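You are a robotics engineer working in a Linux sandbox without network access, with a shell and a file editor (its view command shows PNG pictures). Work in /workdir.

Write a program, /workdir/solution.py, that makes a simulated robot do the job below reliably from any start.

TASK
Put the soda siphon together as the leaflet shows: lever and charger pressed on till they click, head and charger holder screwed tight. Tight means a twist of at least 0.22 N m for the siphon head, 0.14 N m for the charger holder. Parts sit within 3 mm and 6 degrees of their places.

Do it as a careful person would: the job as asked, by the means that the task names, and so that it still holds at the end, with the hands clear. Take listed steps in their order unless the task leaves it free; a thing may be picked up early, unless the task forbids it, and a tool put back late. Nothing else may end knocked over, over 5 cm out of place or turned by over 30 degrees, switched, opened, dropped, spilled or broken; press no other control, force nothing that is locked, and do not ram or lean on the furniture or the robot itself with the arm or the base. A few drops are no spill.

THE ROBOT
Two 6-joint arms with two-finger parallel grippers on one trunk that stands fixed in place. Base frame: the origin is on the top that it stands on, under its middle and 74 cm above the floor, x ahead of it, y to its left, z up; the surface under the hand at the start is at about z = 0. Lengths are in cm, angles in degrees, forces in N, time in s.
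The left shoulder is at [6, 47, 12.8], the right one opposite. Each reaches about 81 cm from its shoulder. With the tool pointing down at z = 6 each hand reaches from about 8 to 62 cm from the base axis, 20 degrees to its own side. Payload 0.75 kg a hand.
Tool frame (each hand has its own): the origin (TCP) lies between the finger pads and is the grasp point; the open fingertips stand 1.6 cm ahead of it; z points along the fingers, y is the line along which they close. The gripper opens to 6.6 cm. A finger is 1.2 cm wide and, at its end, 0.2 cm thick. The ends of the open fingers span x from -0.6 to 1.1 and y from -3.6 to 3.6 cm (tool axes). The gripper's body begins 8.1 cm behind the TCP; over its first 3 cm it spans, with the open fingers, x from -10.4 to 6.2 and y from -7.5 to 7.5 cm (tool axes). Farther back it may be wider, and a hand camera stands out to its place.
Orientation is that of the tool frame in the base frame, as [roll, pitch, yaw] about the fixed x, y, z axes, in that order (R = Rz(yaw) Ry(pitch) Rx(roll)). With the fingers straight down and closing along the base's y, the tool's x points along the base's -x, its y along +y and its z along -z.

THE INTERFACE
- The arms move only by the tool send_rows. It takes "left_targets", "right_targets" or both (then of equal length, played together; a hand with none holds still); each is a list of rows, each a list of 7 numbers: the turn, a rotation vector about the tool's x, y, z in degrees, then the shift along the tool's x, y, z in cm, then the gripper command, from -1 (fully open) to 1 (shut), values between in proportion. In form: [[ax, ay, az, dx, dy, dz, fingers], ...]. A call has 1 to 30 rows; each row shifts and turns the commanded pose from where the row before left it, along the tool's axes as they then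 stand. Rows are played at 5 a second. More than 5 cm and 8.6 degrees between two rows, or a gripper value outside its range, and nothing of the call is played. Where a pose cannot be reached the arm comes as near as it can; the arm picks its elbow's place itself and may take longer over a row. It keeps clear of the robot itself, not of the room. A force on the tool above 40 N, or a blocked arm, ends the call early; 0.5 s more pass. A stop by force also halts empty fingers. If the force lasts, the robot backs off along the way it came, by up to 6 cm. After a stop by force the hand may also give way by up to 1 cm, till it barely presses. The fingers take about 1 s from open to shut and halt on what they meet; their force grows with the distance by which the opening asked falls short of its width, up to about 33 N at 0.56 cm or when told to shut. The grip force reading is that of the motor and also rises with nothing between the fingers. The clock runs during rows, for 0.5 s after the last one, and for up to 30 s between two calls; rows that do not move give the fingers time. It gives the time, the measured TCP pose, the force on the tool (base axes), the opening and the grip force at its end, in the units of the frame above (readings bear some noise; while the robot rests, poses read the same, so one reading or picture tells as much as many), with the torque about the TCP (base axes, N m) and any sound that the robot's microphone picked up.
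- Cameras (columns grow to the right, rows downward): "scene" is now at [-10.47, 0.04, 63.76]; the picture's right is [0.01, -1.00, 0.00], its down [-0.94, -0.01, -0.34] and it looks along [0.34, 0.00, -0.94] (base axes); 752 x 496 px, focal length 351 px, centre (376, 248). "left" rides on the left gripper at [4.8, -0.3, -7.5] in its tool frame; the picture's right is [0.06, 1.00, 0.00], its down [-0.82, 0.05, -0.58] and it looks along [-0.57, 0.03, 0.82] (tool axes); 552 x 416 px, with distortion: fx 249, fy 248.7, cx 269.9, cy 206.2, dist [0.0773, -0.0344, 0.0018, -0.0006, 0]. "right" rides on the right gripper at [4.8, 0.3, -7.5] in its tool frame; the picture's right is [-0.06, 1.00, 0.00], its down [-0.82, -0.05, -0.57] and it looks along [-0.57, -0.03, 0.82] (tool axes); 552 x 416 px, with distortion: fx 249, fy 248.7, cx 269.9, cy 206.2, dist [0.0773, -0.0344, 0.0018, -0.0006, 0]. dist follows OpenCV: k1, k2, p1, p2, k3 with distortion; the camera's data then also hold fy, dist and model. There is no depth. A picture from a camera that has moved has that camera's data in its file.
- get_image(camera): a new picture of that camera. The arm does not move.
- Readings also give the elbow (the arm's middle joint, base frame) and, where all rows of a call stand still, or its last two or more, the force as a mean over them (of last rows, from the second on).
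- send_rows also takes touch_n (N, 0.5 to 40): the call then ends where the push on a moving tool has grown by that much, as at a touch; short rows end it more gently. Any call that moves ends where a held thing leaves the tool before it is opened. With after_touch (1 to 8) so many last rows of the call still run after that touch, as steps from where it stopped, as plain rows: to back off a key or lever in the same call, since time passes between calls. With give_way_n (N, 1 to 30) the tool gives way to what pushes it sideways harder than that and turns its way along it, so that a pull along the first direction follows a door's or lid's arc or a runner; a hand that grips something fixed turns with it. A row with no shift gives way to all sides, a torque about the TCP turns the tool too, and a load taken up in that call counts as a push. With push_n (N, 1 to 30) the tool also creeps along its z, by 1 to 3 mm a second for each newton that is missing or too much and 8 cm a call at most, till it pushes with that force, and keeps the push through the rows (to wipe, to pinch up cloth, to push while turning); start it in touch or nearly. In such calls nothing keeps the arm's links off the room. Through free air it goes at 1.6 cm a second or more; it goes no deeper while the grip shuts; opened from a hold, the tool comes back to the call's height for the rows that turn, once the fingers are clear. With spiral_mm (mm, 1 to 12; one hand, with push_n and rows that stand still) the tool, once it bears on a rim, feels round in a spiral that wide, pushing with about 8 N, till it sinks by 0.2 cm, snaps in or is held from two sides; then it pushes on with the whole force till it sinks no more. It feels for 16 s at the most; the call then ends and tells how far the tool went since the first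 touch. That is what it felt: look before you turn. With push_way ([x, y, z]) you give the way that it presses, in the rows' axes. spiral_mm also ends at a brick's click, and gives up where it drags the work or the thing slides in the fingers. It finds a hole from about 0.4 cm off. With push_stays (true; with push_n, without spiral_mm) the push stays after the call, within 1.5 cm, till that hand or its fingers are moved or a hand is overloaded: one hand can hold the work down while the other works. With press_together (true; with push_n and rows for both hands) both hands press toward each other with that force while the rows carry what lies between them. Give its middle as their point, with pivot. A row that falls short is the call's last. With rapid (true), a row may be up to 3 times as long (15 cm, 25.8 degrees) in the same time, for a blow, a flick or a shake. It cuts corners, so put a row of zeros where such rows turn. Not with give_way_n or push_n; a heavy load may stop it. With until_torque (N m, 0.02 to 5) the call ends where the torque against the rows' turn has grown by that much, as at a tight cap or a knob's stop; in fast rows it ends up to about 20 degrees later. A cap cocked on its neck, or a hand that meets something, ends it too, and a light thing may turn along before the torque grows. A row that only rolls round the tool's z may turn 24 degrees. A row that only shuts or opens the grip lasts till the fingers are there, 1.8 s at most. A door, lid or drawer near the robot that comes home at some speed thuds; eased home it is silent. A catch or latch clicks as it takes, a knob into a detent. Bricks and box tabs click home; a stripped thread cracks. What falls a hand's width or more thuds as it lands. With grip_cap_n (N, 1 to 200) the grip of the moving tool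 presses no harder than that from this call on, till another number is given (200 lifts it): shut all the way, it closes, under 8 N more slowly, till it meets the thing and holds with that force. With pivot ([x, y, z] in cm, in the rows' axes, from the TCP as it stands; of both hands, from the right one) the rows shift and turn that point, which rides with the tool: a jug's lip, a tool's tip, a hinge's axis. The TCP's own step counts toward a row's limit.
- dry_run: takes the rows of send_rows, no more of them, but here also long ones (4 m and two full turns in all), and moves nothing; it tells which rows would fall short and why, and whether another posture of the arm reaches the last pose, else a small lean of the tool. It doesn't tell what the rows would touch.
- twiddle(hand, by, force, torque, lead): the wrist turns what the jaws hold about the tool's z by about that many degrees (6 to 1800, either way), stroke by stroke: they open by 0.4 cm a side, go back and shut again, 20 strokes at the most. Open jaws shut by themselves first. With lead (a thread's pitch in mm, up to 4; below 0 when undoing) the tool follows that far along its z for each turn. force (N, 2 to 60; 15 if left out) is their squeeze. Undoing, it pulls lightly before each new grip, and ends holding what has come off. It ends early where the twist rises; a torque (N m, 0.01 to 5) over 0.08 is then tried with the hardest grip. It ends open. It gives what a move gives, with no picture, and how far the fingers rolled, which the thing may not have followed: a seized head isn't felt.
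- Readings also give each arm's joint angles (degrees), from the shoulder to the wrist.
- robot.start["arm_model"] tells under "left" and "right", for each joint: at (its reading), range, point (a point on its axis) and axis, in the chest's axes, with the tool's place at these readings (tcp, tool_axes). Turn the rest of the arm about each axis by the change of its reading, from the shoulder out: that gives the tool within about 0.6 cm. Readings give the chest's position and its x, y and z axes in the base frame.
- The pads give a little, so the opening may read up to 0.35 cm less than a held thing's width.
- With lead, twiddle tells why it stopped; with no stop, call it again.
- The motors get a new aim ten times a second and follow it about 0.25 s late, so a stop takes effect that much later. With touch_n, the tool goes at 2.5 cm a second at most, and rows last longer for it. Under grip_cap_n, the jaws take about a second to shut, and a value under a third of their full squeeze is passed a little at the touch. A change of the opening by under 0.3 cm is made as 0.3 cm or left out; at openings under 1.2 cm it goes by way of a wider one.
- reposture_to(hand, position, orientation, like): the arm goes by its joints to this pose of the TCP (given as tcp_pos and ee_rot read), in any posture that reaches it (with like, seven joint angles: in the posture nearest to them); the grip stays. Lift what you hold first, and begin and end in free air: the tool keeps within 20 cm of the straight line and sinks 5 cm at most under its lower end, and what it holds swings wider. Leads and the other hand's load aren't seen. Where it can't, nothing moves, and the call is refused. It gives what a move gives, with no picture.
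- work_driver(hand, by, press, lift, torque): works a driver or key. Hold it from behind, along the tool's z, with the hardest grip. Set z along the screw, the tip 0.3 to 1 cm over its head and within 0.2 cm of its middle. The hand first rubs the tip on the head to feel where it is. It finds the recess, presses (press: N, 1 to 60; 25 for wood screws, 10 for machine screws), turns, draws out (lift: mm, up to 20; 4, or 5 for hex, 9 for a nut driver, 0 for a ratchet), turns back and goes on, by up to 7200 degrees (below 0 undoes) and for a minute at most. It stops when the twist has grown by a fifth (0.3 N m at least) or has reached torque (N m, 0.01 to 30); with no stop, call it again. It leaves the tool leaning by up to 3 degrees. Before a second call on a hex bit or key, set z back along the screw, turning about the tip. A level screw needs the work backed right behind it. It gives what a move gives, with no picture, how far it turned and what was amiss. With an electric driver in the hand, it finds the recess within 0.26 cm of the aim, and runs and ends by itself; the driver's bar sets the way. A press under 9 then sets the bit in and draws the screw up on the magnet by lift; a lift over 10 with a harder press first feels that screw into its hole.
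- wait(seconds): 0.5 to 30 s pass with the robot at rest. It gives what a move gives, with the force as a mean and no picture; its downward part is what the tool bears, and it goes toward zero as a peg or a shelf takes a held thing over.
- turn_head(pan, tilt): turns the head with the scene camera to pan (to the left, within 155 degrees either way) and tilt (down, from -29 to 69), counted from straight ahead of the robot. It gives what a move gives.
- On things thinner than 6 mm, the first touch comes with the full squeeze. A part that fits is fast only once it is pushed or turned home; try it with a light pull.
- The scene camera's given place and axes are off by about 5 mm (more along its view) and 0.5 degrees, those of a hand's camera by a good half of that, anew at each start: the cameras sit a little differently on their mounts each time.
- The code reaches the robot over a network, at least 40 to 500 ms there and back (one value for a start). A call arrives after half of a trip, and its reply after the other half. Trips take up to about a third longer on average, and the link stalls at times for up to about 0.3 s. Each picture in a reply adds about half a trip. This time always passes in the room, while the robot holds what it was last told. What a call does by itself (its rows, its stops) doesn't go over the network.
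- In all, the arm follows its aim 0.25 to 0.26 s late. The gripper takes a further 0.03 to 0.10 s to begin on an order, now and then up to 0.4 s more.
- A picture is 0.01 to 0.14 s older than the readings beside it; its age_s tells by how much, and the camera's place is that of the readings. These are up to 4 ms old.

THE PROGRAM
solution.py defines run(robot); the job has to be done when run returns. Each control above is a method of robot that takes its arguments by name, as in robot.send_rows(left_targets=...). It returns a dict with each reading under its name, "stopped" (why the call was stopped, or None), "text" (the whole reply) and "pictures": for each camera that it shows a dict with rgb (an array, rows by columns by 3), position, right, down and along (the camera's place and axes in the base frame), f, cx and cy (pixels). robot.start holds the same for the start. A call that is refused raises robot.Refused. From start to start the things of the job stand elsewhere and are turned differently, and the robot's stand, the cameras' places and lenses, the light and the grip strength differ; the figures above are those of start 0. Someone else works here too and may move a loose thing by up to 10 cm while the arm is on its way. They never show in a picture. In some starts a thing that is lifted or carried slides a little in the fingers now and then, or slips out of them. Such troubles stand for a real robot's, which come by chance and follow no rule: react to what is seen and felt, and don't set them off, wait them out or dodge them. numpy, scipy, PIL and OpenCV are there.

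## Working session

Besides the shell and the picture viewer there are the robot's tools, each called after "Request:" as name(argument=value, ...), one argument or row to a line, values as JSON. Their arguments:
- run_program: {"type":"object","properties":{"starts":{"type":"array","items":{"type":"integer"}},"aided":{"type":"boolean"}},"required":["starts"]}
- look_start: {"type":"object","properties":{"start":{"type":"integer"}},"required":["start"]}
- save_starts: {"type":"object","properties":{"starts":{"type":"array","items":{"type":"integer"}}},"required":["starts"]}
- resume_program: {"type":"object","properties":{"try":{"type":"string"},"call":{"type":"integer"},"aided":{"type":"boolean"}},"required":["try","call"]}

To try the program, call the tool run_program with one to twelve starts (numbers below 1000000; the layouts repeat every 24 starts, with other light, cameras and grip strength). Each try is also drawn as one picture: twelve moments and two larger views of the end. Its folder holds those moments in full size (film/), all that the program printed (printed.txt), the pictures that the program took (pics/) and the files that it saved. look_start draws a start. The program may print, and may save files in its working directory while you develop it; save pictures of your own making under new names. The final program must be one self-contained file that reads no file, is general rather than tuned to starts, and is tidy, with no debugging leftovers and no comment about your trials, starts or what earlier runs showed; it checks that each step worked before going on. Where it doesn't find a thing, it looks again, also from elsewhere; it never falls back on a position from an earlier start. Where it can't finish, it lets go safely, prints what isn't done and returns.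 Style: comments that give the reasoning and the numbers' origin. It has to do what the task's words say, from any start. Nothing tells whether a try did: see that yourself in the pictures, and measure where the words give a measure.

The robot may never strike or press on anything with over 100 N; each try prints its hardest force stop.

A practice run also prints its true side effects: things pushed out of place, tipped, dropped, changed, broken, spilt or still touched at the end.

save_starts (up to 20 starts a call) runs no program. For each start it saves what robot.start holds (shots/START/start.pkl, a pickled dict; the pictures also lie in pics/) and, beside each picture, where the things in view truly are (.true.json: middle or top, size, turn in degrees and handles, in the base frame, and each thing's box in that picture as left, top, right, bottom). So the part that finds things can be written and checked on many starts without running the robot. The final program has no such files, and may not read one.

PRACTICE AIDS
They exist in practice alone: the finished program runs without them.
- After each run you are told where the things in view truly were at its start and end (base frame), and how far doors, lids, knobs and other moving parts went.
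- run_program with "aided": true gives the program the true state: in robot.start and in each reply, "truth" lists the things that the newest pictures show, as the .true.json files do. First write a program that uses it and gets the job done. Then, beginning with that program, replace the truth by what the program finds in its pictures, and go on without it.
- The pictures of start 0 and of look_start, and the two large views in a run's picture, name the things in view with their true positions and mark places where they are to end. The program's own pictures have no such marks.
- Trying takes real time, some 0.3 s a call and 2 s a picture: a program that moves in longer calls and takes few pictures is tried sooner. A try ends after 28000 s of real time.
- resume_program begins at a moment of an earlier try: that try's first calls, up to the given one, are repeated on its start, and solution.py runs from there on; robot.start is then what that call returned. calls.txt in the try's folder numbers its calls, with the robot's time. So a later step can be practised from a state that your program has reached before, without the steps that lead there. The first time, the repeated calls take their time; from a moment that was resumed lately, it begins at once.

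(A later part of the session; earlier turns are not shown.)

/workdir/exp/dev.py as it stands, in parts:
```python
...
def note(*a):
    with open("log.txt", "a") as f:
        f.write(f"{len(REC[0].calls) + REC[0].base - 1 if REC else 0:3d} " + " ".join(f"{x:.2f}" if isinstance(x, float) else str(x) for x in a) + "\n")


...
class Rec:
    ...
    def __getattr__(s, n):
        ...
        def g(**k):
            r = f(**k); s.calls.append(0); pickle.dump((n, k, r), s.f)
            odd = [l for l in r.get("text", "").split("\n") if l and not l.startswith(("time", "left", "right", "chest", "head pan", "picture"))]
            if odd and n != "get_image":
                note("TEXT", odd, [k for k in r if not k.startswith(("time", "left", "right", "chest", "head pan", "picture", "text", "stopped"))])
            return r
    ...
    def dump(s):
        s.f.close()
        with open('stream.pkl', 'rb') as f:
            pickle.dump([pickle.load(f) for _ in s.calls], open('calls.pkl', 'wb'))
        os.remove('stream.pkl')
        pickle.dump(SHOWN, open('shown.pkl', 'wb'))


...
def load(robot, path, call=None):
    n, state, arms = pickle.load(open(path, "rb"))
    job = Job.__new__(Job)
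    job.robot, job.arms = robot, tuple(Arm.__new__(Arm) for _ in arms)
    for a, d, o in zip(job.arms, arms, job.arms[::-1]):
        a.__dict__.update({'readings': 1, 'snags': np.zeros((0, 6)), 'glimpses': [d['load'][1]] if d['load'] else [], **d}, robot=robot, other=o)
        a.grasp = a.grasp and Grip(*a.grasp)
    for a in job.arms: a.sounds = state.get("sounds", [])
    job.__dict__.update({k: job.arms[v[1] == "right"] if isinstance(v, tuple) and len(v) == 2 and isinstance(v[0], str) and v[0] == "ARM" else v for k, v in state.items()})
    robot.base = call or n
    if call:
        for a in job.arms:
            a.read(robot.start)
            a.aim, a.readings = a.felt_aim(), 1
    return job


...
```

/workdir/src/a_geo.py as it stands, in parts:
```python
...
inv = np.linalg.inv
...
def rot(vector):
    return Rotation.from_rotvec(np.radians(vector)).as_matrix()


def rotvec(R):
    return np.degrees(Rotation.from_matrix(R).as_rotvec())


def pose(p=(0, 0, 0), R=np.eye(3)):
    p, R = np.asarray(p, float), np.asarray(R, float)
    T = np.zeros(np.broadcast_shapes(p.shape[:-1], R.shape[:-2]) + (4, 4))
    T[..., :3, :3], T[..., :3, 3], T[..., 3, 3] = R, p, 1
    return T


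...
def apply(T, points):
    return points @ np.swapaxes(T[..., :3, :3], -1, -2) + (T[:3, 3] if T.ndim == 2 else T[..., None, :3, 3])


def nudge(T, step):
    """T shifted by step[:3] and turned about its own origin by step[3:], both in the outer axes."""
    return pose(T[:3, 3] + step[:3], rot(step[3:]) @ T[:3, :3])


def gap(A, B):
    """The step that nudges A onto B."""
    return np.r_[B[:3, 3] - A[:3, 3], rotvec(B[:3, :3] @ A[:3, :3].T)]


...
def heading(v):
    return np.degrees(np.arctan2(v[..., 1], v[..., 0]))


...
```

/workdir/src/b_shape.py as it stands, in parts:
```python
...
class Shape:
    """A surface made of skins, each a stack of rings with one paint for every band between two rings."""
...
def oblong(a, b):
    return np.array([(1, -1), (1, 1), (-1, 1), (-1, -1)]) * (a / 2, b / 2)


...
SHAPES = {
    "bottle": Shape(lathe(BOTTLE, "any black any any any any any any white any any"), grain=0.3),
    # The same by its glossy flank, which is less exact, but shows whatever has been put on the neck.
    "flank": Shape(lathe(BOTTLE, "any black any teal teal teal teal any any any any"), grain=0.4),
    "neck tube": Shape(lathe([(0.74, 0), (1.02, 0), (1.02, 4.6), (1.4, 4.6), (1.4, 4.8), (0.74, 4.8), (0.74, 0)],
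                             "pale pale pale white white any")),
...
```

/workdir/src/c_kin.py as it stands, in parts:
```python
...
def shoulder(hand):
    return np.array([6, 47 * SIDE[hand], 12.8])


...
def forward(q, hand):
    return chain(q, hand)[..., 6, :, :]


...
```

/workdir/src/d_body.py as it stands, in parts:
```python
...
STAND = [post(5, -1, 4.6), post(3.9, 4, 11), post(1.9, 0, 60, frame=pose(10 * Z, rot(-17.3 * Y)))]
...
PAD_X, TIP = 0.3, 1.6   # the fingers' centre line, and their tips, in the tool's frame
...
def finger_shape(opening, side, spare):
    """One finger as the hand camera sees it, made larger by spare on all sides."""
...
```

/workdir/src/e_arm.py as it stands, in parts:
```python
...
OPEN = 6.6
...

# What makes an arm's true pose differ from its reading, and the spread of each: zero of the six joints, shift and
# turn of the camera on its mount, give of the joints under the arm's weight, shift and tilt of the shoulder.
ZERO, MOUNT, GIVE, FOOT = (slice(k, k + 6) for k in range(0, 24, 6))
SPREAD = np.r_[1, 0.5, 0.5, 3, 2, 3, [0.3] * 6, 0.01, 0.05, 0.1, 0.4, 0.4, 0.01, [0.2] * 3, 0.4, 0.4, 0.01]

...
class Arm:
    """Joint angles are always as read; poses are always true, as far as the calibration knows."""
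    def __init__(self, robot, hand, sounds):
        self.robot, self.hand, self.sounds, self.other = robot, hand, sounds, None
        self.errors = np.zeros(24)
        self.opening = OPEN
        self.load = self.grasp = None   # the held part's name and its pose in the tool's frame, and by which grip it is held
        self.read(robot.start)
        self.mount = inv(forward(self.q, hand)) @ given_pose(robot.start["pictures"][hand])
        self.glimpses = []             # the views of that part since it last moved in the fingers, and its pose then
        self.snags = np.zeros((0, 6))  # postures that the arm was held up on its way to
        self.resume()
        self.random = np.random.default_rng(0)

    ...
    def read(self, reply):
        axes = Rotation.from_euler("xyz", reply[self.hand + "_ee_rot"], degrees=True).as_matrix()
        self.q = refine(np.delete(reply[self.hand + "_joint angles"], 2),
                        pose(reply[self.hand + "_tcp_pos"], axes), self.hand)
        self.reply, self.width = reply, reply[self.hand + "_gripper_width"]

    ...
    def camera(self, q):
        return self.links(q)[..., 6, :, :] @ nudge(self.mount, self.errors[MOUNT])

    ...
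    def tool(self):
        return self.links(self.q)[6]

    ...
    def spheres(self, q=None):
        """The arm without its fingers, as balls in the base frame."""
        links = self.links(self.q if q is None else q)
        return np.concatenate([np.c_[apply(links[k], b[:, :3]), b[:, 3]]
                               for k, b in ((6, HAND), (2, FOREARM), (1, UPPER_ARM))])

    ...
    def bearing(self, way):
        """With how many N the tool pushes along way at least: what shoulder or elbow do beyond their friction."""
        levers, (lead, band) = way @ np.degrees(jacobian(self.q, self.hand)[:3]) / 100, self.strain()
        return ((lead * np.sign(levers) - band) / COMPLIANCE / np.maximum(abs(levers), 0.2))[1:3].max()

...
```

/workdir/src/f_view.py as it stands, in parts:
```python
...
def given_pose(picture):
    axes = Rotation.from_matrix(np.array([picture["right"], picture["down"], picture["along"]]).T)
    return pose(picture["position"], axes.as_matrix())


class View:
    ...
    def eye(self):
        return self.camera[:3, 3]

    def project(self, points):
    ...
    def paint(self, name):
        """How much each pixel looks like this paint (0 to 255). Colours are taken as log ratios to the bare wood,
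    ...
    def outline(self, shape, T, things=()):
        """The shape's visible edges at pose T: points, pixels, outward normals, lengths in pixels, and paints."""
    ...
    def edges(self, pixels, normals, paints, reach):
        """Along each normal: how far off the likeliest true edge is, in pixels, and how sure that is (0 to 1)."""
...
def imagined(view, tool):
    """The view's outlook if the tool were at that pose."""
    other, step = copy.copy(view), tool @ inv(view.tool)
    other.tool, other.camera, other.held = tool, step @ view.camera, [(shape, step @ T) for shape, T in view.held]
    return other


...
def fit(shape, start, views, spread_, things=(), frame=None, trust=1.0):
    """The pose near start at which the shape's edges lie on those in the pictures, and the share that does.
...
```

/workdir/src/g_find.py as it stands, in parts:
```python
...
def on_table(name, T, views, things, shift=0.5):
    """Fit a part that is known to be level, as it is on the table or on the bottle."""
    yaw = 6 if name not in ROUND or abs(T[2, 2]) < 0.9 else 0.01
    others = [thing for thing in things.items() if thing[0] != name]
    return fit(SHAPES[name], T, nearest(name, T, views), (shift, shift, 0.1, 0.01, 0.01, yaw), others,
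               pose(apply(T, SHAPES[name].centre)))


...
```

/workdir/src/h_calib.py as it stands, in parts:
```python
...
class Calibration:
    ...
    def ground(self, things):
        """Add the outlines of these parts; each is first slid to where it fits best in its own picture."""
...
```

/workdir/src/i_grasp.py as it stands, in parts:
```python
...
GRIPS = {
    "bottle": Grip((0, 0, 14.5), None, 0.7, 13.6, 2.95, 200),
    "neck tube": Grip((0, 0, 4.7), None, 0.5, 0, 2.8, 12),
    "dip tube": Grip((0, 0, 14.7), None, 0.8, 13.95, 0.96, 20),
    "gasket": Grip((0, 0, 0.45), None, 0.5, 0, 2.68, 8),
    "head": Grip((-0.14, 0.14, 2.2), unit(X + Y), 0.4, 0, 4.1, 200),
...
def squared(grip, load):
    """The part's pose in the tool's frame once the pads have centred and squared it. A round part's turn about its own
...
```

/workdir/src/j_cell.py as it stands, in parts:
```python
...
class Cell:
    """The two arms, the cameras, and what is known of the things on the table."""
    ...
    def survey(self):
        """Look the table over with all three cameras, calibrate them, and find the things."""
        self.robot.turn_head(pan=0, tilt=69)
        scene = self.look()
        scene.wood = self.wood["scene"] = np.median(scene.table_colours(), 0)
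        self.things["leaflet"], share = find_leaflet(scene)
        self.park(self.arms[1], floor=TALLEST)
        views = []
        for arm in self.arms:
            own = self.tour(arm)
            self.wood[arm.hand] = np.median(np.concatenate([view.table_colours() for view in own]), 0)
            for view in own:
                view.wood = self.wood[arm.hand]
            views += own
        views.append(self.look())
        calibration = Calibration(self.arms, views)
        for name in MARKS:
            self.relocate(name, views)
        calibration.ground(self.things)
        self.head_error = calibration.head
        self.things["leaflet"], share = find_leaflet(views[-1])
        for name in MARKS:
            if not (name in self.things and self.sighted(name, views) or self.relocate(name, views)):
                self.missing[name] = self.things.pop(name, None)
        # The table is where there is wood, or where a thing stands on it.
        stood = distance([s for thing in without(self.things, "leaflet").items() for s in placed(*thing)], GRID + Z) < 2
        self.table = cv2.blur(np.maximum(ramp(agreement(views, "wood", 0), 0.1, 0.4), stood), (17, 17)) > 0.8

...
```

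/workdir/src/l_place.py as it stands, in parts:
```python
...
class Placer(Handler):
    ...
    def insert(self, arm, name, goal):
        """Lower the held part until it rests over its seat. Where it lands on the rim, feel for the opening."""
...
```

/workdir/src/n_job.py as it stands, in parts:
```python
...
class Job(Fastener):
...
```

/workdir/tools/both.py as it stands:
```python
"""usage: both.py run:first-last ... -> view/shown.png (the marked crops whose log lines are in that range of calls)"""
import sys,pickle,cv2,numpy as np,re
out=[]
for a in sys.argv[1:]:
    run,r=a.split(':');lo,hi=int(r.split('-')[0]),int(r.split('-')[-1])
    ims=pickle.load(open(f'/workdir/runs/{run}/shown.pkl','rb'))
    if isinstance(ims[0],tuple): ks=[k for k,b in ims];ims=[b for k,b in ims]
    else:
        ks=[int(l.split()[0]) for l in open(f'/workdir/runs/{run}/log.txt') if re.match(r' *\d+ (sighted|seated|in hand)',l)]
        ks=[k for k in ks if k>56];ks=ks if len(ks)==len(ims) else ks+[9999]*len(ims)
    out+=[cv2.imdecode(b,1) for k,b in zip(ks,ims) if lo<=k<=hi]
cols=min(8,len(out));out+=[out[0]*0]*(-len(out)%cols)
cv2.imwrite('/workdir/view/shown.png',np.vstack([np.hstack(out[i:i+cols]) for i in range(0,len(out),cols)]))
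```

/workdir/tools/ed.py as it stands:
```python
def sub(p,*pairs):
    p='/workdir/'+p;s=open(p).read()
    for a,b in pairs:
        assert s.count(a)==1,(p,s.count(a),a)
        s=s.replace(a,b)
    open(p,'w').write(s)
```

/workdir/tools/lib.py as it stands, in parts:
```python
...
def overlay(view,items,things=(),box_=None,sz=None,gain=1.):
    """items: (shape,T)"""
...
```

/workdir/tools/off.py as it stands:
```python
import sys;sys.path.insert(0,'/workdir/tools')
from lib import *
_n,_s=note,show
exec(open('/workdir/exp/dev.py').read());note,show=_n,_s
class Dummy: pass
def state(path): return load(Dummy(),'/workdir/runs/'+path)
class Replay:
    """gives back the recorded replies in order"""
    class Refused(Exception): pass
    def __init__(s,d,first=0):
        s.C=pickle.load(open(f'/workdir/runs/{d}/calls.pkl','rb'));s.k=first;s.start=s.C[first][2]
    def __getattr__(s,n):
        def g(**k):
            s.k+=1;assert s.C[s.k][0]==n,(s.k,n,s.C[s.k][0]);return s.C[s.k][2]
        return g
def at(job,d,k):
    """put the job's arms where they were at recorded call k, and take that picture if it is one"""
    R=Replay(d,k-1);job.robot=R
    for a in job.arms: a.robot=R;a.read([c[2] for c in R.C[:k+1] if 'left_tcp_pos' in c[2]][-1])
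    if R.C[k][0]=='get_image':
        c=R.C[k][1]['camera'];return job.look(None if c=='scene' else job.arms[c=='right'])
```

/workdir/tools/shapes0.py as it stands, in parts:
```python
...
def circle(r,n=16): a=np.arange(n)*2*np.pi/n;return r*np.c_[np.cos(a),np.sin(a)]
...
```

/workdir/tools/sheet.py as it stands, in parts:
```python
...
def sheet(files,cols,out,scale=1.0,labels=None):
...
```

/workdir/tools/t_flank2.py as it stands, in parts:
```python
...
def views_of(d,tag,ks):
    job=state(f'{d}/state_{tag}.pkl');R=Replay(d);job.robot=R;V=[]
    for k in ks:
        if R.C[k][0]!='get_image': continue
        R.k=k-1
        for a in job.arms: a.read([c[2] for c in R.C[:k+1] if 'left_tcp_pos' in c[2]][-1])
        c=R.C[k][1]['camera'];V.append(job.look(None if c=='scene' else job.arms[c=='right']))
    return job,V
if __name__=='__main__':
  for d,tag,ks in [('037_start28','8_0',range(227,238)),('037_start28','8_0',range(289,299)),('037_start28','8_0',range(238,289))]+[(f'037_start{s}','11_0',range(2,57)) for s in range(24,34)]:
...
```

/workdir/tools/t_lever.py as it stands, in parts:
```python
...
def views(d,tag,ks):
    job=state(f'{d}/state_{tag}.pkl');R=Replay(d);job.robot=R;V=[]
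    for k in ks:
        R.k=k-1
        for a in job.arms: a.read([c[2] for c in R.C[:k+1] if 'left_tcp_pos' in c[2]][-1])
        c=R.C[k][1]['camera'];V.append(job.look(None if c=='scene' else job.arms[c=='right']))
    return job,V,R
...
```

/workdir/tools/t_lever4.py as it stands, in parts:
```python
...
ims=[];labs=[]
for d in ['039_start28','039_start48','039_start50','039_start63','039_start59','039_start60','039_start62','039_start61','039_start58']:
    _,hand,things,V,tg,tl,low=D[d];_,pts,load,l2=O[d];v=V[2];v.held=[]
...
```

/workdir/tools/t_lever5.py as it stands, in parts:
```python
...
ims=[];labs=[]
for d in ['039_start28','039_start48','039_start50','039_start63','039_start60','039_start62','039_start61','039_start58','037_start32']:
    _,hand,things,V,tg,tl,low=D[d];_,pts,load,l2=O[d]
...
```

```bash
cd /workdir; export OMP_NUM_THREADS=1 OPENBLAS_NUM_THREADS=1; cat src/h_calib.py; grep -n "def finger_shape" -B8 -A14 src/d_body.py; python3 tools/both.py 041_start59:93-241
```

```text
# ---------------------------------------------------------------- calibration

def features(view):
    """Corner-like spots of the picture, away from the fingers: their rays and their (root) SIFT descriptions."""
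    grey = cv2.cvtColor(view.rgb, cv2.COLOR_RGB2GRAY)
    spots, looks = cv2.SIFT_create(2000, contrastThreshold=0.012, enable_precise_upscale=True).detectAndCompute(grey, None)
    rays = view.bearings(np.array([spot.pt for spot in spots]))
    keep = np.ones(len(rays), bool)
    if view.arm:
        local = inv(view.tool) @ view.camera
        keep = ~view.fingers.hides(local[:3, 3], apply(local, 40 * rays))
    return rays[keep], np.sqrt(looks / (looks.sum(1, keepdims=True) + 1e-6))[keep]


class Calibration:
    """Finds the errors of both arms and of the head's camera from the pictures alone. The two rays to one spot in
    two pictures must meet, and the parts must stand on the table. x holds the errors, then the parts' steps."""

    def __init__(self, arms, views):
        self.arms, self.views, self.outlines = arms, views, []
        found, pairs = [features(view) for view in views], []
        for i, (rays, looks) in enumerate(found):
            for j, (rays2, looks2) in enumerate(found[:i]):
                if norm(views[i].eye - views[j].eye) > 4:
                    alike = looks @ looks2.T
                    k, best = np.arange(len(alike)), alike.argmax(1)
                    mutual, first = alike.argmax(0)[best] == k, alike[k, best]
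                    alike[k, best] = 0
                    good = mutual & (1 - first < 0.6 * (1 - alike.max(1)))
                    pairs.append((np.full(good.sum(), i), np.full(good.sum(), j), rays[good], rays2[best[good]]))
        self.pairs = list(map(np.concatenate, zip(*pairs)))
        self.stiffness = np.r_[SPREAD, SPREAD, [0.6] * 6, [2, 2, 9] * len(MARKS)] ** -2.0
        self.x = 0 * self.stiffness
        self.solve((30, 20, 10, 5, 3, 2, 1, 0.7, 0.5, 0.5, 0.5))

    def place(self, x):
        """Put the cameras where x has them."""
        self.arms[0].errors, self.arms[1].errors, self.head = x[:24], x[24:48], x[48:54]
        for arm in self.arms:
            own = [view for view in self.views if view.arm is arm]
            for view, camera in zip(own, arm.camera(np.array([view.q for view in own]))):
                view.camera = camera
        for view in self.views:
            view.camera = view.camera if view.arm else nudge(view.given, self.head)

    def misses(self, x):
        """In pixels: of the pairs of rays, then of the parts' edges."""
        self.place(x)
        cameras, (i, j, a, b) = np.array([view.camera for view in self.views]), self.pairs
        u, w = np.einsum("nij,nj->ni", cameras[i, :3, :3], a), np.einsum("nij,nj->ni", cameras[j, :3, :3], b)
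        base = cameras[i, :3, 3] - cameras[j, :3, 3]
        across = np.cross(base, u)
        out = [250 * (across * w).sum(1) / np.hypot(norm(across, axis=1), norm(np.cross(base, w), axis=1))]
        for view, k, points, pivot, pixels, normals in self.outlines:
            dx, dy, yaw = x[54:].reshape(-1, 3)[k]
            moved = points + (dx, dy, 0) + np.radians(yaw) * np.cross(Z, points - pivot)
            out.append(((view.project(moved) - pixels) * normals).sum(1))
        return np.concatenate(out)

    def solve(self, widths):
        for pixels in widths:  # false matches drop out as this shrinks
            miss = self.misses(self.x)
            J = np.array([(self.misses(self.x + 1e-4 * d) - miss) / 1e-4 for d in np.eye(len(self.x))]).T
            weight = 0.3 / (pixels * (1 + (miss / pixels / 1.5) ** 2)) ** 2
            self.x = self.x - np.linalg.solve(J.T @ (J * weight[:, None]) + np.diag(self.stiffness),
                                              J.T @ (weight * miss) + self.stiffness * self.x)
        self.place(self.x)
        for view in self.views:
            if view.arm:
                view.locate()

    def ground(self, things):
        """Add the outlines of these parts; each is first slid to where it fits best in its own picture."""
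        self.outlines, self.x[54:] = [], 0
        shifts = np.mgrid[-8:9, -8:9].reshape(2, -1).T
        for k, name in enumerate(MARKS):
            for view in self.views if name in things else ():
                points, pixels, normals, length, paints = view.outline(
                    SHAPES[name], things[name], [thing for thing in things.items() if thing[0] != name])
                if length.sum() > 40:
                    pixels = pixels + shifts[(length @ view.contrast(pixels[:, None] + shifts, normals, paints)).argmax()]
                    off, sure = view.edges(pixels, normals, paints, 1.5)
                    keep = np.nonzero(sure > 0.6)[0]
                    if len(keep) > 0.45 * len(sure):
                        keep = keep[::len(keep) // 16 + 1]
                        drop = RESTS[name][0][2, 3] - things[name][2, 3]
                        self.outlines.append((view, k, points[keep] + drop * Z, things[name][:3, 3],
                                              (pixels + off[:, None] * normals)[keep], normals[keep]))
        self.solve((6, 3, 1.5, 0.8, 0.5, 0.5))
61-
62-def finger_balls(opening):
63-    z = np.array([1.5, 1.1, 0.5, -0.3, -1.3, -2.6, -4.1, -5.8, -7.2])
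64-    half, thick = finger_section(z)
65-    return np.concatenate([np.c_[PAD_X + edge * (half - thick / 2), side * (opening + thick) / 2, z, 0.56 * thick]
66-                           for side in (1, -1) for edge in (1, -1)])
67-
68-
69:def finger_shape(opening, side, spare):
70-    """One finger as the hand camera sees it, made larger by spare on all sides."""
71-    rings = []
72-    for z in (-8, -8, -5, TIP + spare, TIP + spare):
73-        half, thick = finger_section(z - (z < 0))
74-        rings.append(np.c_[oblong(2 * (half + spare), thick + 2 * spare) + (PAD_X, side * (opening + thick) / 2),
75-                           [z] * 4])
76-    rings[0], rings[-1] = rings[0] * 0 + rings[0].mean(0), rings[-1] * 0 + rings[-1].mean(0)
77-    return np.array(rings), "black"
78-
79-
80-def placed(name, T):
81-    return [(T @ frame, half, round_) for frame, half, round_ in SOLIDS[name]]
82-
83-
```

View /workdir/view/shown.png

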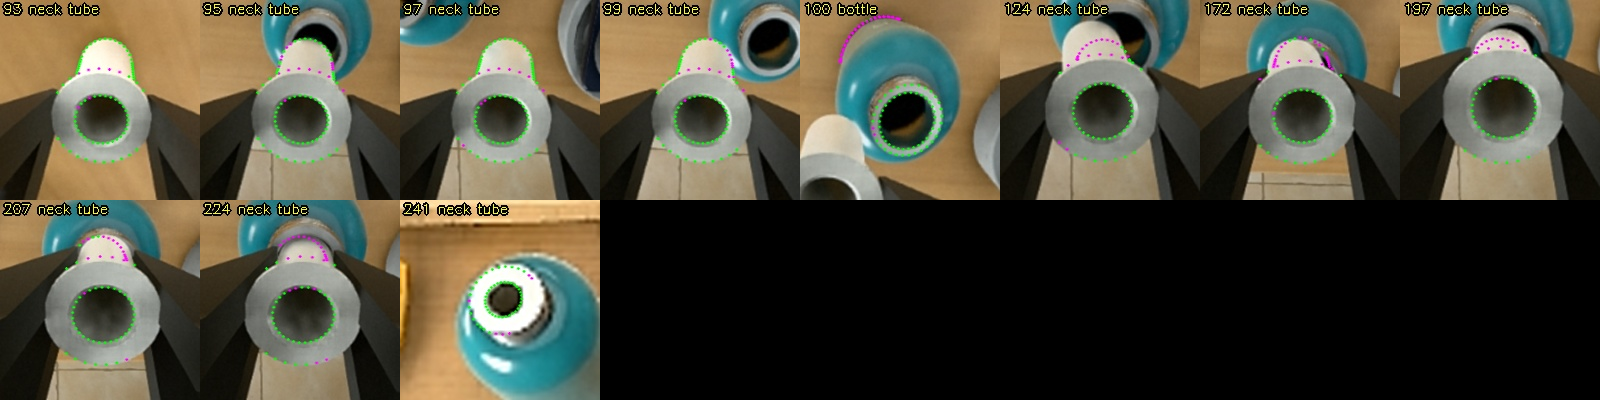

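```bash
cd /workdir; export OMP_NUM_THREADS=1 OPENBLAS_NUM_THREADS=1; grep -n "def finger_section" -B6 -A5 src/d_body.py; cat > tools/t_fing.py <<'EOF'
import sys;sys.path.insert(0,'/workdir/tools')
from t_flank2 import *
ims=[];labs=[]
for d in sys.argv[1:]:
    job,V=views_of(d,'11_0',range(2,57))
    for arm in job.arms:
        own=[v for v in V if v.arm is arm];med=np.median([v.rgb for v in own],0).astype(np.uint8);v=own[0]
        S=Shape(*(finger_shape(6.6,s,0) for s in(1,-1)),grain=.2);P=S.outline(apply(inv(v.tool),v.eye))[0];u=v.project(apply(v.tool,P))
        for s in(-1,1):
            c=v.project(apply(v.tool,np.array([[.25,3.3*s,0.8]])))[0];k=4;sz=380
            A=np.array([[k,0,sz/2-k*c[0]],[0,k,sz/2-k*c[1]-60]]);im=cv2.warpAffine(med[...,::-1],A,(sz,sz),flags=cv2.INTER_CUBIC);im=(255*(im/255)**(1/1.6)).astype(np.uint8)
            for q in u@A[:,:2].T+A[:,2]: cv2.circle(im,tuple((q*16).astype(int)),20,(0,255,0),-1,cv2.LINE_AA,4)
            ims.append(im);labs.append(d[-2:]+arm.hand)
        print(d,arm.hand,arm.errors[MOUNT],arm.errors[ZERO])
sheet(ims,4,'/workdir/view/p.png',1,labs)
EOF
python3 tools/t_fing.py 041_start59 041_start16
```

```text
50-             balls((-1.6, 0, -12, 3.6), (-9.4, 0, -12, 3.7), 4),             # motor and bracket
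51-             balls((0, 0, -15.5, 4.2), (0, 0, -20, 4.2), 3)]                 # wrist
52-FOREARM = balls((0, 0, 0, 3.8), (0, 0, 25, 3.8), 8)
53-UPPER_ARM = balls((0, 0, 7, 3.6), (0, 0, 30, 3.6), 7)
54-
55-
56:def finger_section(z):
57-    """Half the width, and the thickness, of the wedge-shaped finger at this z of the tool's frame."""
58-    back = np.minimum(TIP - z, 7.6)
59-    return 0.52 + 0.27 * back, 0.2 + 0.36 * back
60-
61-
041_start59 left [-0.08  0.2   0.2  -0.2  -0.33 -0.01] [ 2.39  0.16  0.02 -7.14 -0.16 -0.56]
041_start59 right [-0.04  0.18 -0.1  -0.02 -0.2   0.02] [ 0.8   0.35  0.27 -2.07 -0.21  3.22]
041_start16 left [-0.04 -0.07 -0.12  0.25 -0.13 -0.  ] [ 0.01  0.26 -0.21 -0.94  0.61  0.95]
041_start16 right [-0.47  0.06  0.24  0.23  0.12 -0.02] [-0.63 -0.08 -0.06  2.88 -0.78 -1.03]
```

View /workdir/view/p.png

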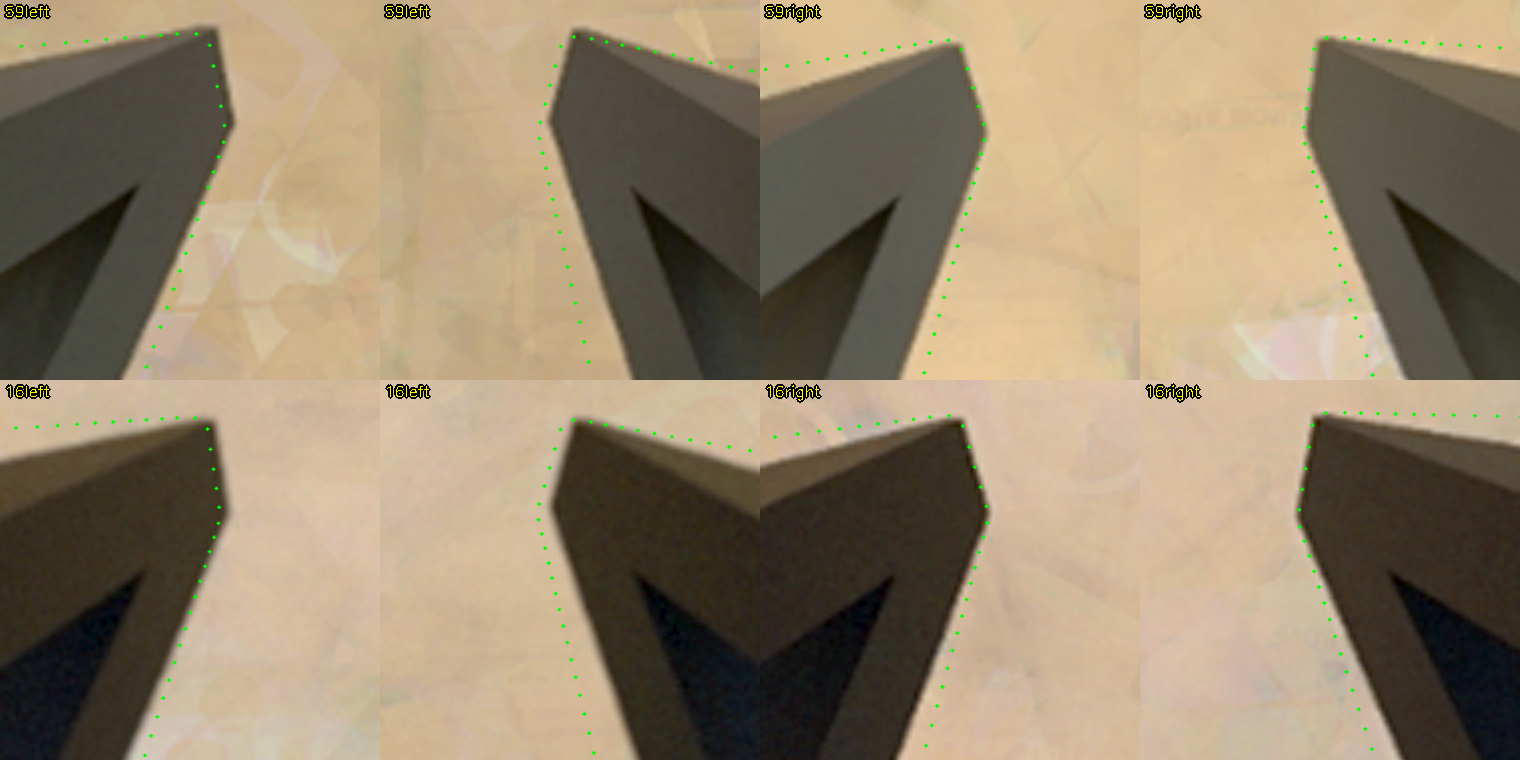

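```bash
cd /workdir; export OMP_NUM_THREADS=1 OPENBLAS_NUM_THREADS=1; grep -n "^TIP\|^PAD_X" src/*.py; grep -n "def nudge" -A5 src/a_geo.py; cat > tools/t_fing2.py <<'EOF'
import sys;sys.path.insert(0,'/workdir/tools')
from t_flank2 import *
if not os.path.exists('/workdir/view/fing.pkl'):
    out=[]
    for d in sorted(glob.glob('/workdir/runs/0[34][179]_start*')):
        d=os.path.basename(d)
        if not os.path.exists(f'/workdir/runs/{d}/state_11_0.pkl') or d[:3] not in('037','039','041') or d in('039_start28','039_start30','039_start59','039_start61'): continue
        job,V=views_of(d,'11_0',range(2,57))
        for arm in job.arms:
            own=[v for v in V if v.arm is arm];v=own[0];v.rgb=np.median([v.rgb for v in own],0).astype(np.uint8);v.maps={}
            cal=inv(v.tool)@v.camera;v.camera=arm.mount;v.tool=np.eye(4);v.arm=None;v.spheres=v.spheres[:0];v.fingers=None
            out.append((d[-2:]+arm.hand[0],v,cal))
    pickle.dump(out,open('/workdir/view/fing.pkl','wb'))
F=pickle.load(open('/workdir/view/fing.pkl','rb'));STAND[:]=[(pose(500*Z),np.ones(3),False)]
def tips(p,grain=.1):
    x,z,h,s1,s2,t0=p;sk=[]
    for side in(1,-1):
        rings=[np.c_[oblong(2*(h+s1*b),t0+s2*b)+(x,side*(6.6+t0+s2*b)/2),[z-b]*4] for b in(2.2,2.2,0,0)]
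        rings[0],rings[-1]=rings[0]*0+rings[0].mean(0),rings[-1]*0+rings[-1].mean(0);sk.append((np.array(rings),'any black black'))
    return Shape(*sk,grain=grain)
from scipy.optimize import minimize
def score(p,F):
    S=tips(p);r=[];Ts=[]
    for n,v,cal in F:
        T,s=fit(S,np.eye(4),[v],(.3,.3,.3,.01,.01,.3),frame=pose((.25,0,1.6)));P,u,nn,l,pp=v.outline(S,T);off,sure=v.edges(u,nn,pp,2.5)
        off=off-np.median(off);r.append(np.sqrt(np.mean(np.minimum(off**2,2))));Ts.append([*(apply(T,np.array([.25,0,1.6]))-(.25,0,1.6)),rotvec(T[:3,:3])[2],s])
    return np.array(r),np.array(Ts)
if __name__=='__main__':
    R=minimize(lambda q:score((.25,1.6,*q),F[::7])[0].mean(),(.54,.2,.33,.15),method='Nelder-Mead',options=dict(maxfev=70,initial_simplex=np.array((.54,.2,.33,.15))+np.r_[np.zeros((1,4)),np.diag((.03,-.04,-.05,-.05))]));print(R.x.round(3),R.fun)
    r,T=score((.25,1.6,*R.x),F);print('rms',r.max(),'mean',T.mean(0),'sd',T.std(0),'min share',T[:,4].min(),len(F))
    C=np.array([apply(v.camera@inv(cal),np.array([.25,0,1.6]))-(.25,0,1.6) for n,v,cal in F]);E=T[:,:3]-C
    for h in 'lr': k=[n[-1]==h for n,v,c in F];print(h,'fingers minus calibration: mean',E[k].mean(0),'sd',E[k].std(0))
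EOF
time python3 tools/t_fing2.py
```

```text
src/d_body.py:46:PAD_X, TIP = 0.3, 1.6   # the fingers' centre line, and their tips, in the tool's frame
47:def nudge(T, step):
48-    """T shifted by step[:3] and turned about its own origin by step[3:], both in the outer axes."""
49-    return pose(T[:3, 3] + step[:3], rot(step[3:]) @ T[:3, :3])
50-
51-
52-def gap(A, B):
[0.61 0.18 0.35 0.16] 0.857354735201729
rms 1.1390848390996409 mean [ 0.09 -0.07  0.05 -0.01  0.25] sd [0.23 0.18 0.24 0.15 0.07] min share 0.14363917431391968 52
l fingers minus calibration: mean [ 0.11 -0.04  0.05] sd [0.11 0.1  0.23]
r fingers minus calibration: mean [ 0.11 -0.    0.04] sd [0.1  0.06 0.18]
real	0m25.086s
user	0m22.536s
sys	0m1.840s
```

```bash
cd /workdir; export OMP_NUM_THREADS=1 OPENBLAS_NUM_THREADS=1; cat > /tmp/v.py <<'EOF'
import sys;sys.path.insert(0,'/workdir/tools')
from t_fing2 import *
S=tips((.3,1.6,.52,.2,.33,.15));ims=[]
for n,v,cal in F[::18]:
    T,s=fit(S,np.eye(4),[v],(.3,.3,.3,.01,.01,.3),frame=pose((.25,0,1.6)));print(s,v.wood,v.rgb[200,150])
    ims.append(cv2.resize(overlay(v,[(S,T)])[130:260,90:460],None,fx=2,fy=2));ims.append(cv2.resize(cv2.cvtColor(v.paint('black'),8)[130:260,90:460],None,fx=2,fy=2))
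cv2.imwrite('/workdir/view/p.png',np.vstack([np.hstack(ims[i:i+2]) for i in range(0,6,2)]))
EOF
python3 /tmp/v.py
```

```text
0.5022621028592338 [141. 105.  69.] [5 5 6]
0.48856823711822744 [204. 160. 107.] [3 3 1]
0.48249632048276114 [186. 149. 103.] [26 19 12]
```

View /workdir/view/p.png

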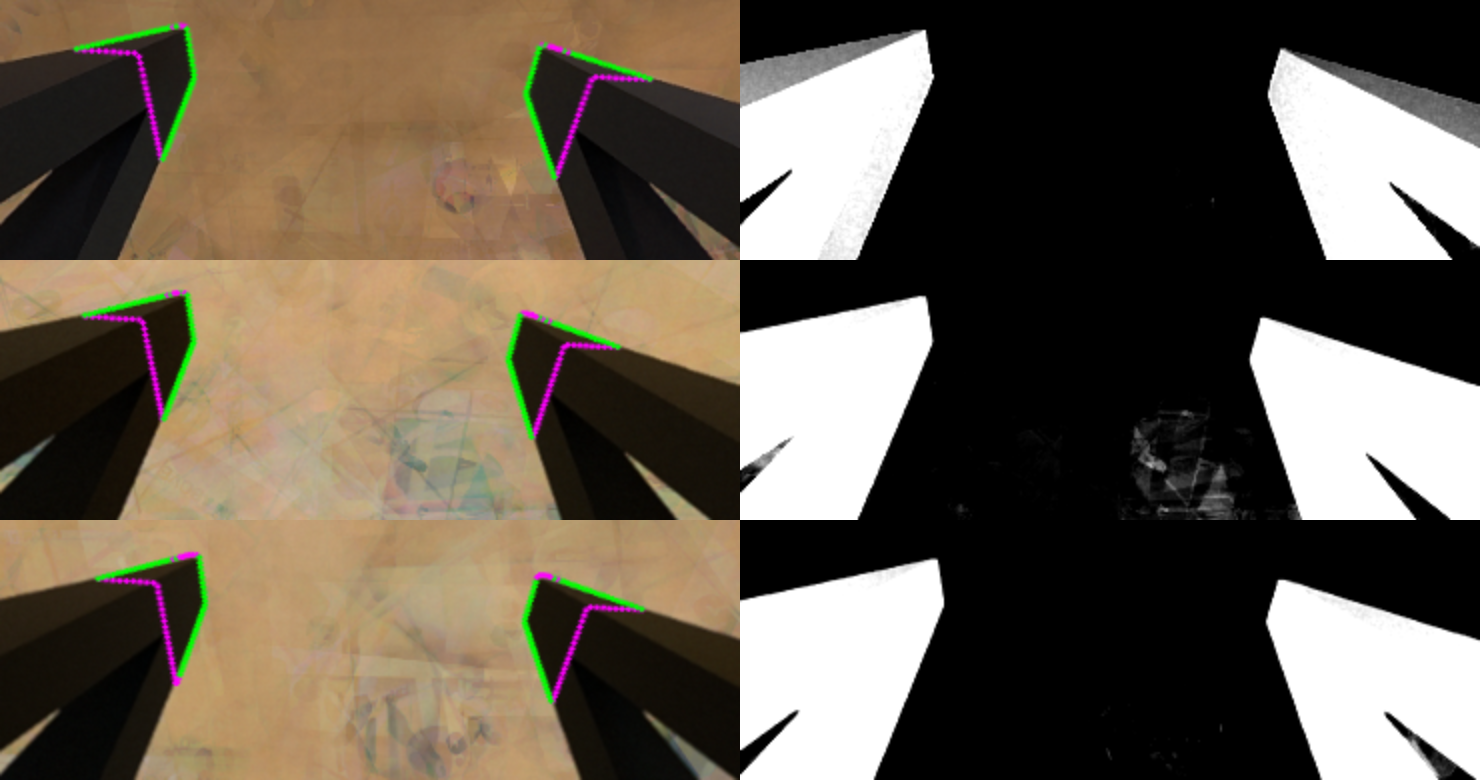

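```bash
cd /workdir; export OMP_NUM_THREADS=1 OPENBLAS_NUM_THREADS=1; python3 - <<'EOF'
import sys;sys.path.insert(0,'tools')
from ed import sub
sub('tools/t_fing2.py',("for b in(2.2,2.2,0,0)]","for b in(2.5,0,0)]"),("rings[0],rings[-1]=rings[0]*0+rings[0].mean(0),rings[-1]*0+rings[-1].mean(0);sk.append((np.array(rings),'any black black'))","rings[-1]=rings[-1]*0+rings[-1].mean(0);sk.append((np.array(rings),'black'))"))
s=open('tools/t_fing2.py').read().replace('(.25,1.6,','(.3,1.6,').replace('(.54,.2,.33,.15)','(.52,.2,.36,.06)').replace('(.03,-.04,-.05,-.05)','(.03,-.02,-.03,-.04)');open('tools/t_fing2.py','w').write(s)
EOF
time python3 tools/t_fing2.py
```

```text
[0.49 0.18 0.53 0.18] 0.22692516237525348
rms 0.2943360543162527 mean [ 0.05 -0.06  0.02 -0.02  0.94] sd [0.26 0.17 0.28 0.17 0.03] min share 0.8081739454965292 52
l fingers minus calibration: mean [ 0.06 -0.04  0.03] sd [0.07 0.07 0.04]
r fingers minus calibration: mean [0.07 0.02 0.01] sd [0.05 0.05 0.03]
real	0m12.409s
user	0m12.175s
sys	0m0.121s
```

```bash
cd /workdir; export OMP_NUM_THREADS=1 OPENBLAS_NUM_THREADS=1; python3 - <<'EOF'
import sys;sys.path.insert(0,'tools')
from ed import sub
sub('src/e_arm.py',('''# What makes an arm's true pose differ from its reading, and the spread of each: zero of the six joints, shift and
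# turn of the camera on its mount, give of the joints under the arm's weight, shift and tilt of the shoulder.
''','''# What makes an arm's true pose differ from its reading, and the spread of each: zero of the six joints, shift and turn
# of the camera about the fingertips, give of the joints under the arm's weight, shift and tilt of the shoulder.
'''),('[0.3] * 6, 0.01, 0.05','[0.03] * 3, [0.3] * 3, 0.01, 0.05'),
('''        self.mount = inv(forward(self.q, hand)) @ given_pose(robot.start["pictures"][hand])
''','''        # The camera's pose in the tool's frame: as it is given, and as the fingertips in its pictures show it.
        self.mount = self.outlook = inv(forward(self.q, hand)) @ given_pose(robot.start["pictures"][hand])
'''),('''@ nudge(self.mount, self.errors[MOUNT])''','''@ nudge(TIPS, self.errors[MOUNT]) @ inv(TIPS) @ self.outlook'''))
sub('src/d_body.py',('''in the tool's frame
''','''in the tool's frame
TIPS = pose((PAD_X, 0, TIP))
'''))
sub('src/h_calib.py',('''class Calibration:''','''def fingertip(side):
    """The last 2.5 cm of an open finger, as measured by its outline in the hand cameras' pictures."""
    rings = [np.c_[oblong(wide, thick) + (0.36, side * (OPEN + thick) / 2), [z] * 4]
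             for wide, thick, z in ((1.88, 1.5, -0.88), (0.98, 0.18, 1.62), (0, 0, 1.62))]
    return np.array(rings), "black"


def outlook(views):
    """Where the camera of these views sits on its hand. The fingers stay put in its pictures while all else changes,
    so the median picture shows them against a plain ground."""
    view = copy.copy(views[0])
    view.rgb, view.maps, view.arm = np.median([view.rgb for view in views], 0).astype(np.uint8), {}, None
    T, share = fit(Shape(fingertip(1), fingertip(-1), grain=0.1), view.tool, [view], (0.3, 0.3, 0.3, 0.01, 0.01, 0.3),
                   frame=view.tool @ TIPS)
    note("outlook", share, gap(TIPS, inv(view.tool) @ T @ TIPS))
    return inv(T if share > 0.5 else view.tool) @ view.camera


class Calibration:'''))
sub('src/j_cell.py',('''                view.wood = self.wood[arm.hand]
''','''                view.wood = self.wood[arm.hand]
            arm.outlook = outlook(own)
'''))
sub('exp/dev.py',("{'readings': 1,","{'readings': 1, 'outlook': d['mount'],"))
EOF
sed -i 's/def outlook(views)/def sighting(views)/; s/note("outlook", share/note("sighting", share/' src/h_calib.py; sed -i 's/arm.outlook = outlook(own)/arm.true_mount = sighting(own)/' src/j_cell.py; sed -i 's/self\.outlook = inv/self.true_mount = inv/; s/@ self\.outlook$/@ self.true_mount/' src/e_arm.py; sed -i "s/'outlook': d/'true_mount': d/" exp/dev.py; sed -i 's/def sighting(views)/def true_mount(views)/; s/note("sighting"/note("mount"/' src/h_calib.py; sed -i 's/= sighting(own)/= true_mount(own)/' src/j_cell.py
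cat > tools/t_neck.py <<'EOF'
import sys;sys.path.insert(0,'/workdir/tools')
from off import *
def resurvey(d):
    """the survey anew from the recorded pictures"""
    R=Replay(d);job=Job(R);old=state(f'{d}/state_11_0.pkl')
    Arm.travel=lambda *a,**k:None
    pics=[k for k in range(1,60) if R.C[k][0]=='get_image'];seq=iter(pics)
    def look(arm=None):
        k=next(seq);R.k=k-1
        for a in job.arms: a.read([c[2] for c in R.C[:k+1] if 'left_tcp_pos' in c[2]][-1])
        return Cell.look(job,arm)
    def tour(arm): return [look(arm) for k in pics if R.C[k][1]['camera']==arm.hand and k<pics[[R.C[j][1]['camera'] for j in pics].index('scene',1)]]
    job.look,job.tour=look,tour;R.turn_head=lambda **k:None
    job.survey();del job.look,job.tour
    return job,old,R
if __name__=='__main__':
    d='041_start59';job,old,R=resurvey(d)
    for a,b in zip(job.arms,old.arms): print(a.errors[:12],'\n',b.errors[:12])
    arm=job.arms[0];V={k:at(job,d,k) for k in(83,85,93,95,97,99,124)}
    N=on_table('neck tube',job.things['neck tube'],[V[83],V[85]],job.things,.4)[0];arm.read(R.C[90][2]);load=squared(GRIPS['neck tube'],inv(arm.tool)@N)
    vs=[imagined(V[k],V[99].tool) for k in(93,95,97,99)];fr=V[99].tool@pose((.3,0,1.1))
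    T,s=fit(SHAPES['neck tube'],V[99].tool@load,vs,(0.15, 0.07, 0.12, 0.7, 1.3, 0.7),(),fr,.25);print('in hand',s,gap(inv(fr)@V[99].tool@load,inv(fr)@T));l2=inv(V[99].tool)@T
    B=state(f'{d}/state_10_0.pkl').things['bottle'];B[2,3]=0
    for k in(95,97,99): V[k].held=[(SHAPES['neck tube'],V[k].tool@l2)]
    for zs in(.1,.3):
        B2,s=fit(SHAPES['bottle'],B,[V[k] for k in(95,97,99)],(.5,.5,zs,.01,.01,.01));print('bottle',s,B2[:3,3])
    for k in(97,99): print('  single',gap(B2,fit(SHAPES['bottle'],B2,[V[k]],(.3,.3,.01,.01,.01,.01))[0])[:3])
    for k in(103,104,105,106,107,111,112,113,114,115):
        arm.read(R.C[k][2]);ax=rot(heading(arm.tool[:3,1])*Z)@rot(-90*Z);print(k,ax.T@((arm.tool@l2)[:3,3]-B2[:3,3]-15.4*Z),'%.1f'%arm.bearing(-Z))
EOF
python3 tools/t_neck.py
```

```text
[ 2.4   0.2  -0.04 -7.16 -0.12 -0.43  0.01  0.06  0.02 -0.24 -0.34 -0.03] 
 [ 2.39  0.16  0.02 -7.14 -0.16 -0.56 -0.08  0.2   0.2  -0.2  -0.33 -0.01]
[ 0.79  0.31  0.24 -2.07 -0.21  3.02 -0.04  0.02 -0.02 -0.02 -0.23  0.02] 
 [ 0.8   0.35  0.27 -2.07 -0.21  3.22 -0.04  0.18 -0.1  -0.02 -0.2   0.02]
in hand 0.7895679479270057 [-0.16  0.18 -0.05 -1.29 -1.21  0.  ]Traceback (most recent call last):
  File "/workdir/tools/t_neck.py", line 23, in <module>
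    B=state(f'{d}/state_10_0.pkl').things['bottle'];B[2,3]=0
      ~~~~~^^^^^^^^^^^^^^^^^^^^^^^
  File "/workdir/tools/off.py", line 6, in state
    def state(path): return load(Dummy(),'/workdir/runs/'+path)
                            ~~~~^^^^^^^^^^^^^^^^^^^^^^^^^^^^^^^
  File "<string>", line 66, in load
FileNotFoundError: [Errno 2] No such file or directory: '/workdir/runs/041_start59/state_10_0.pkl'
```

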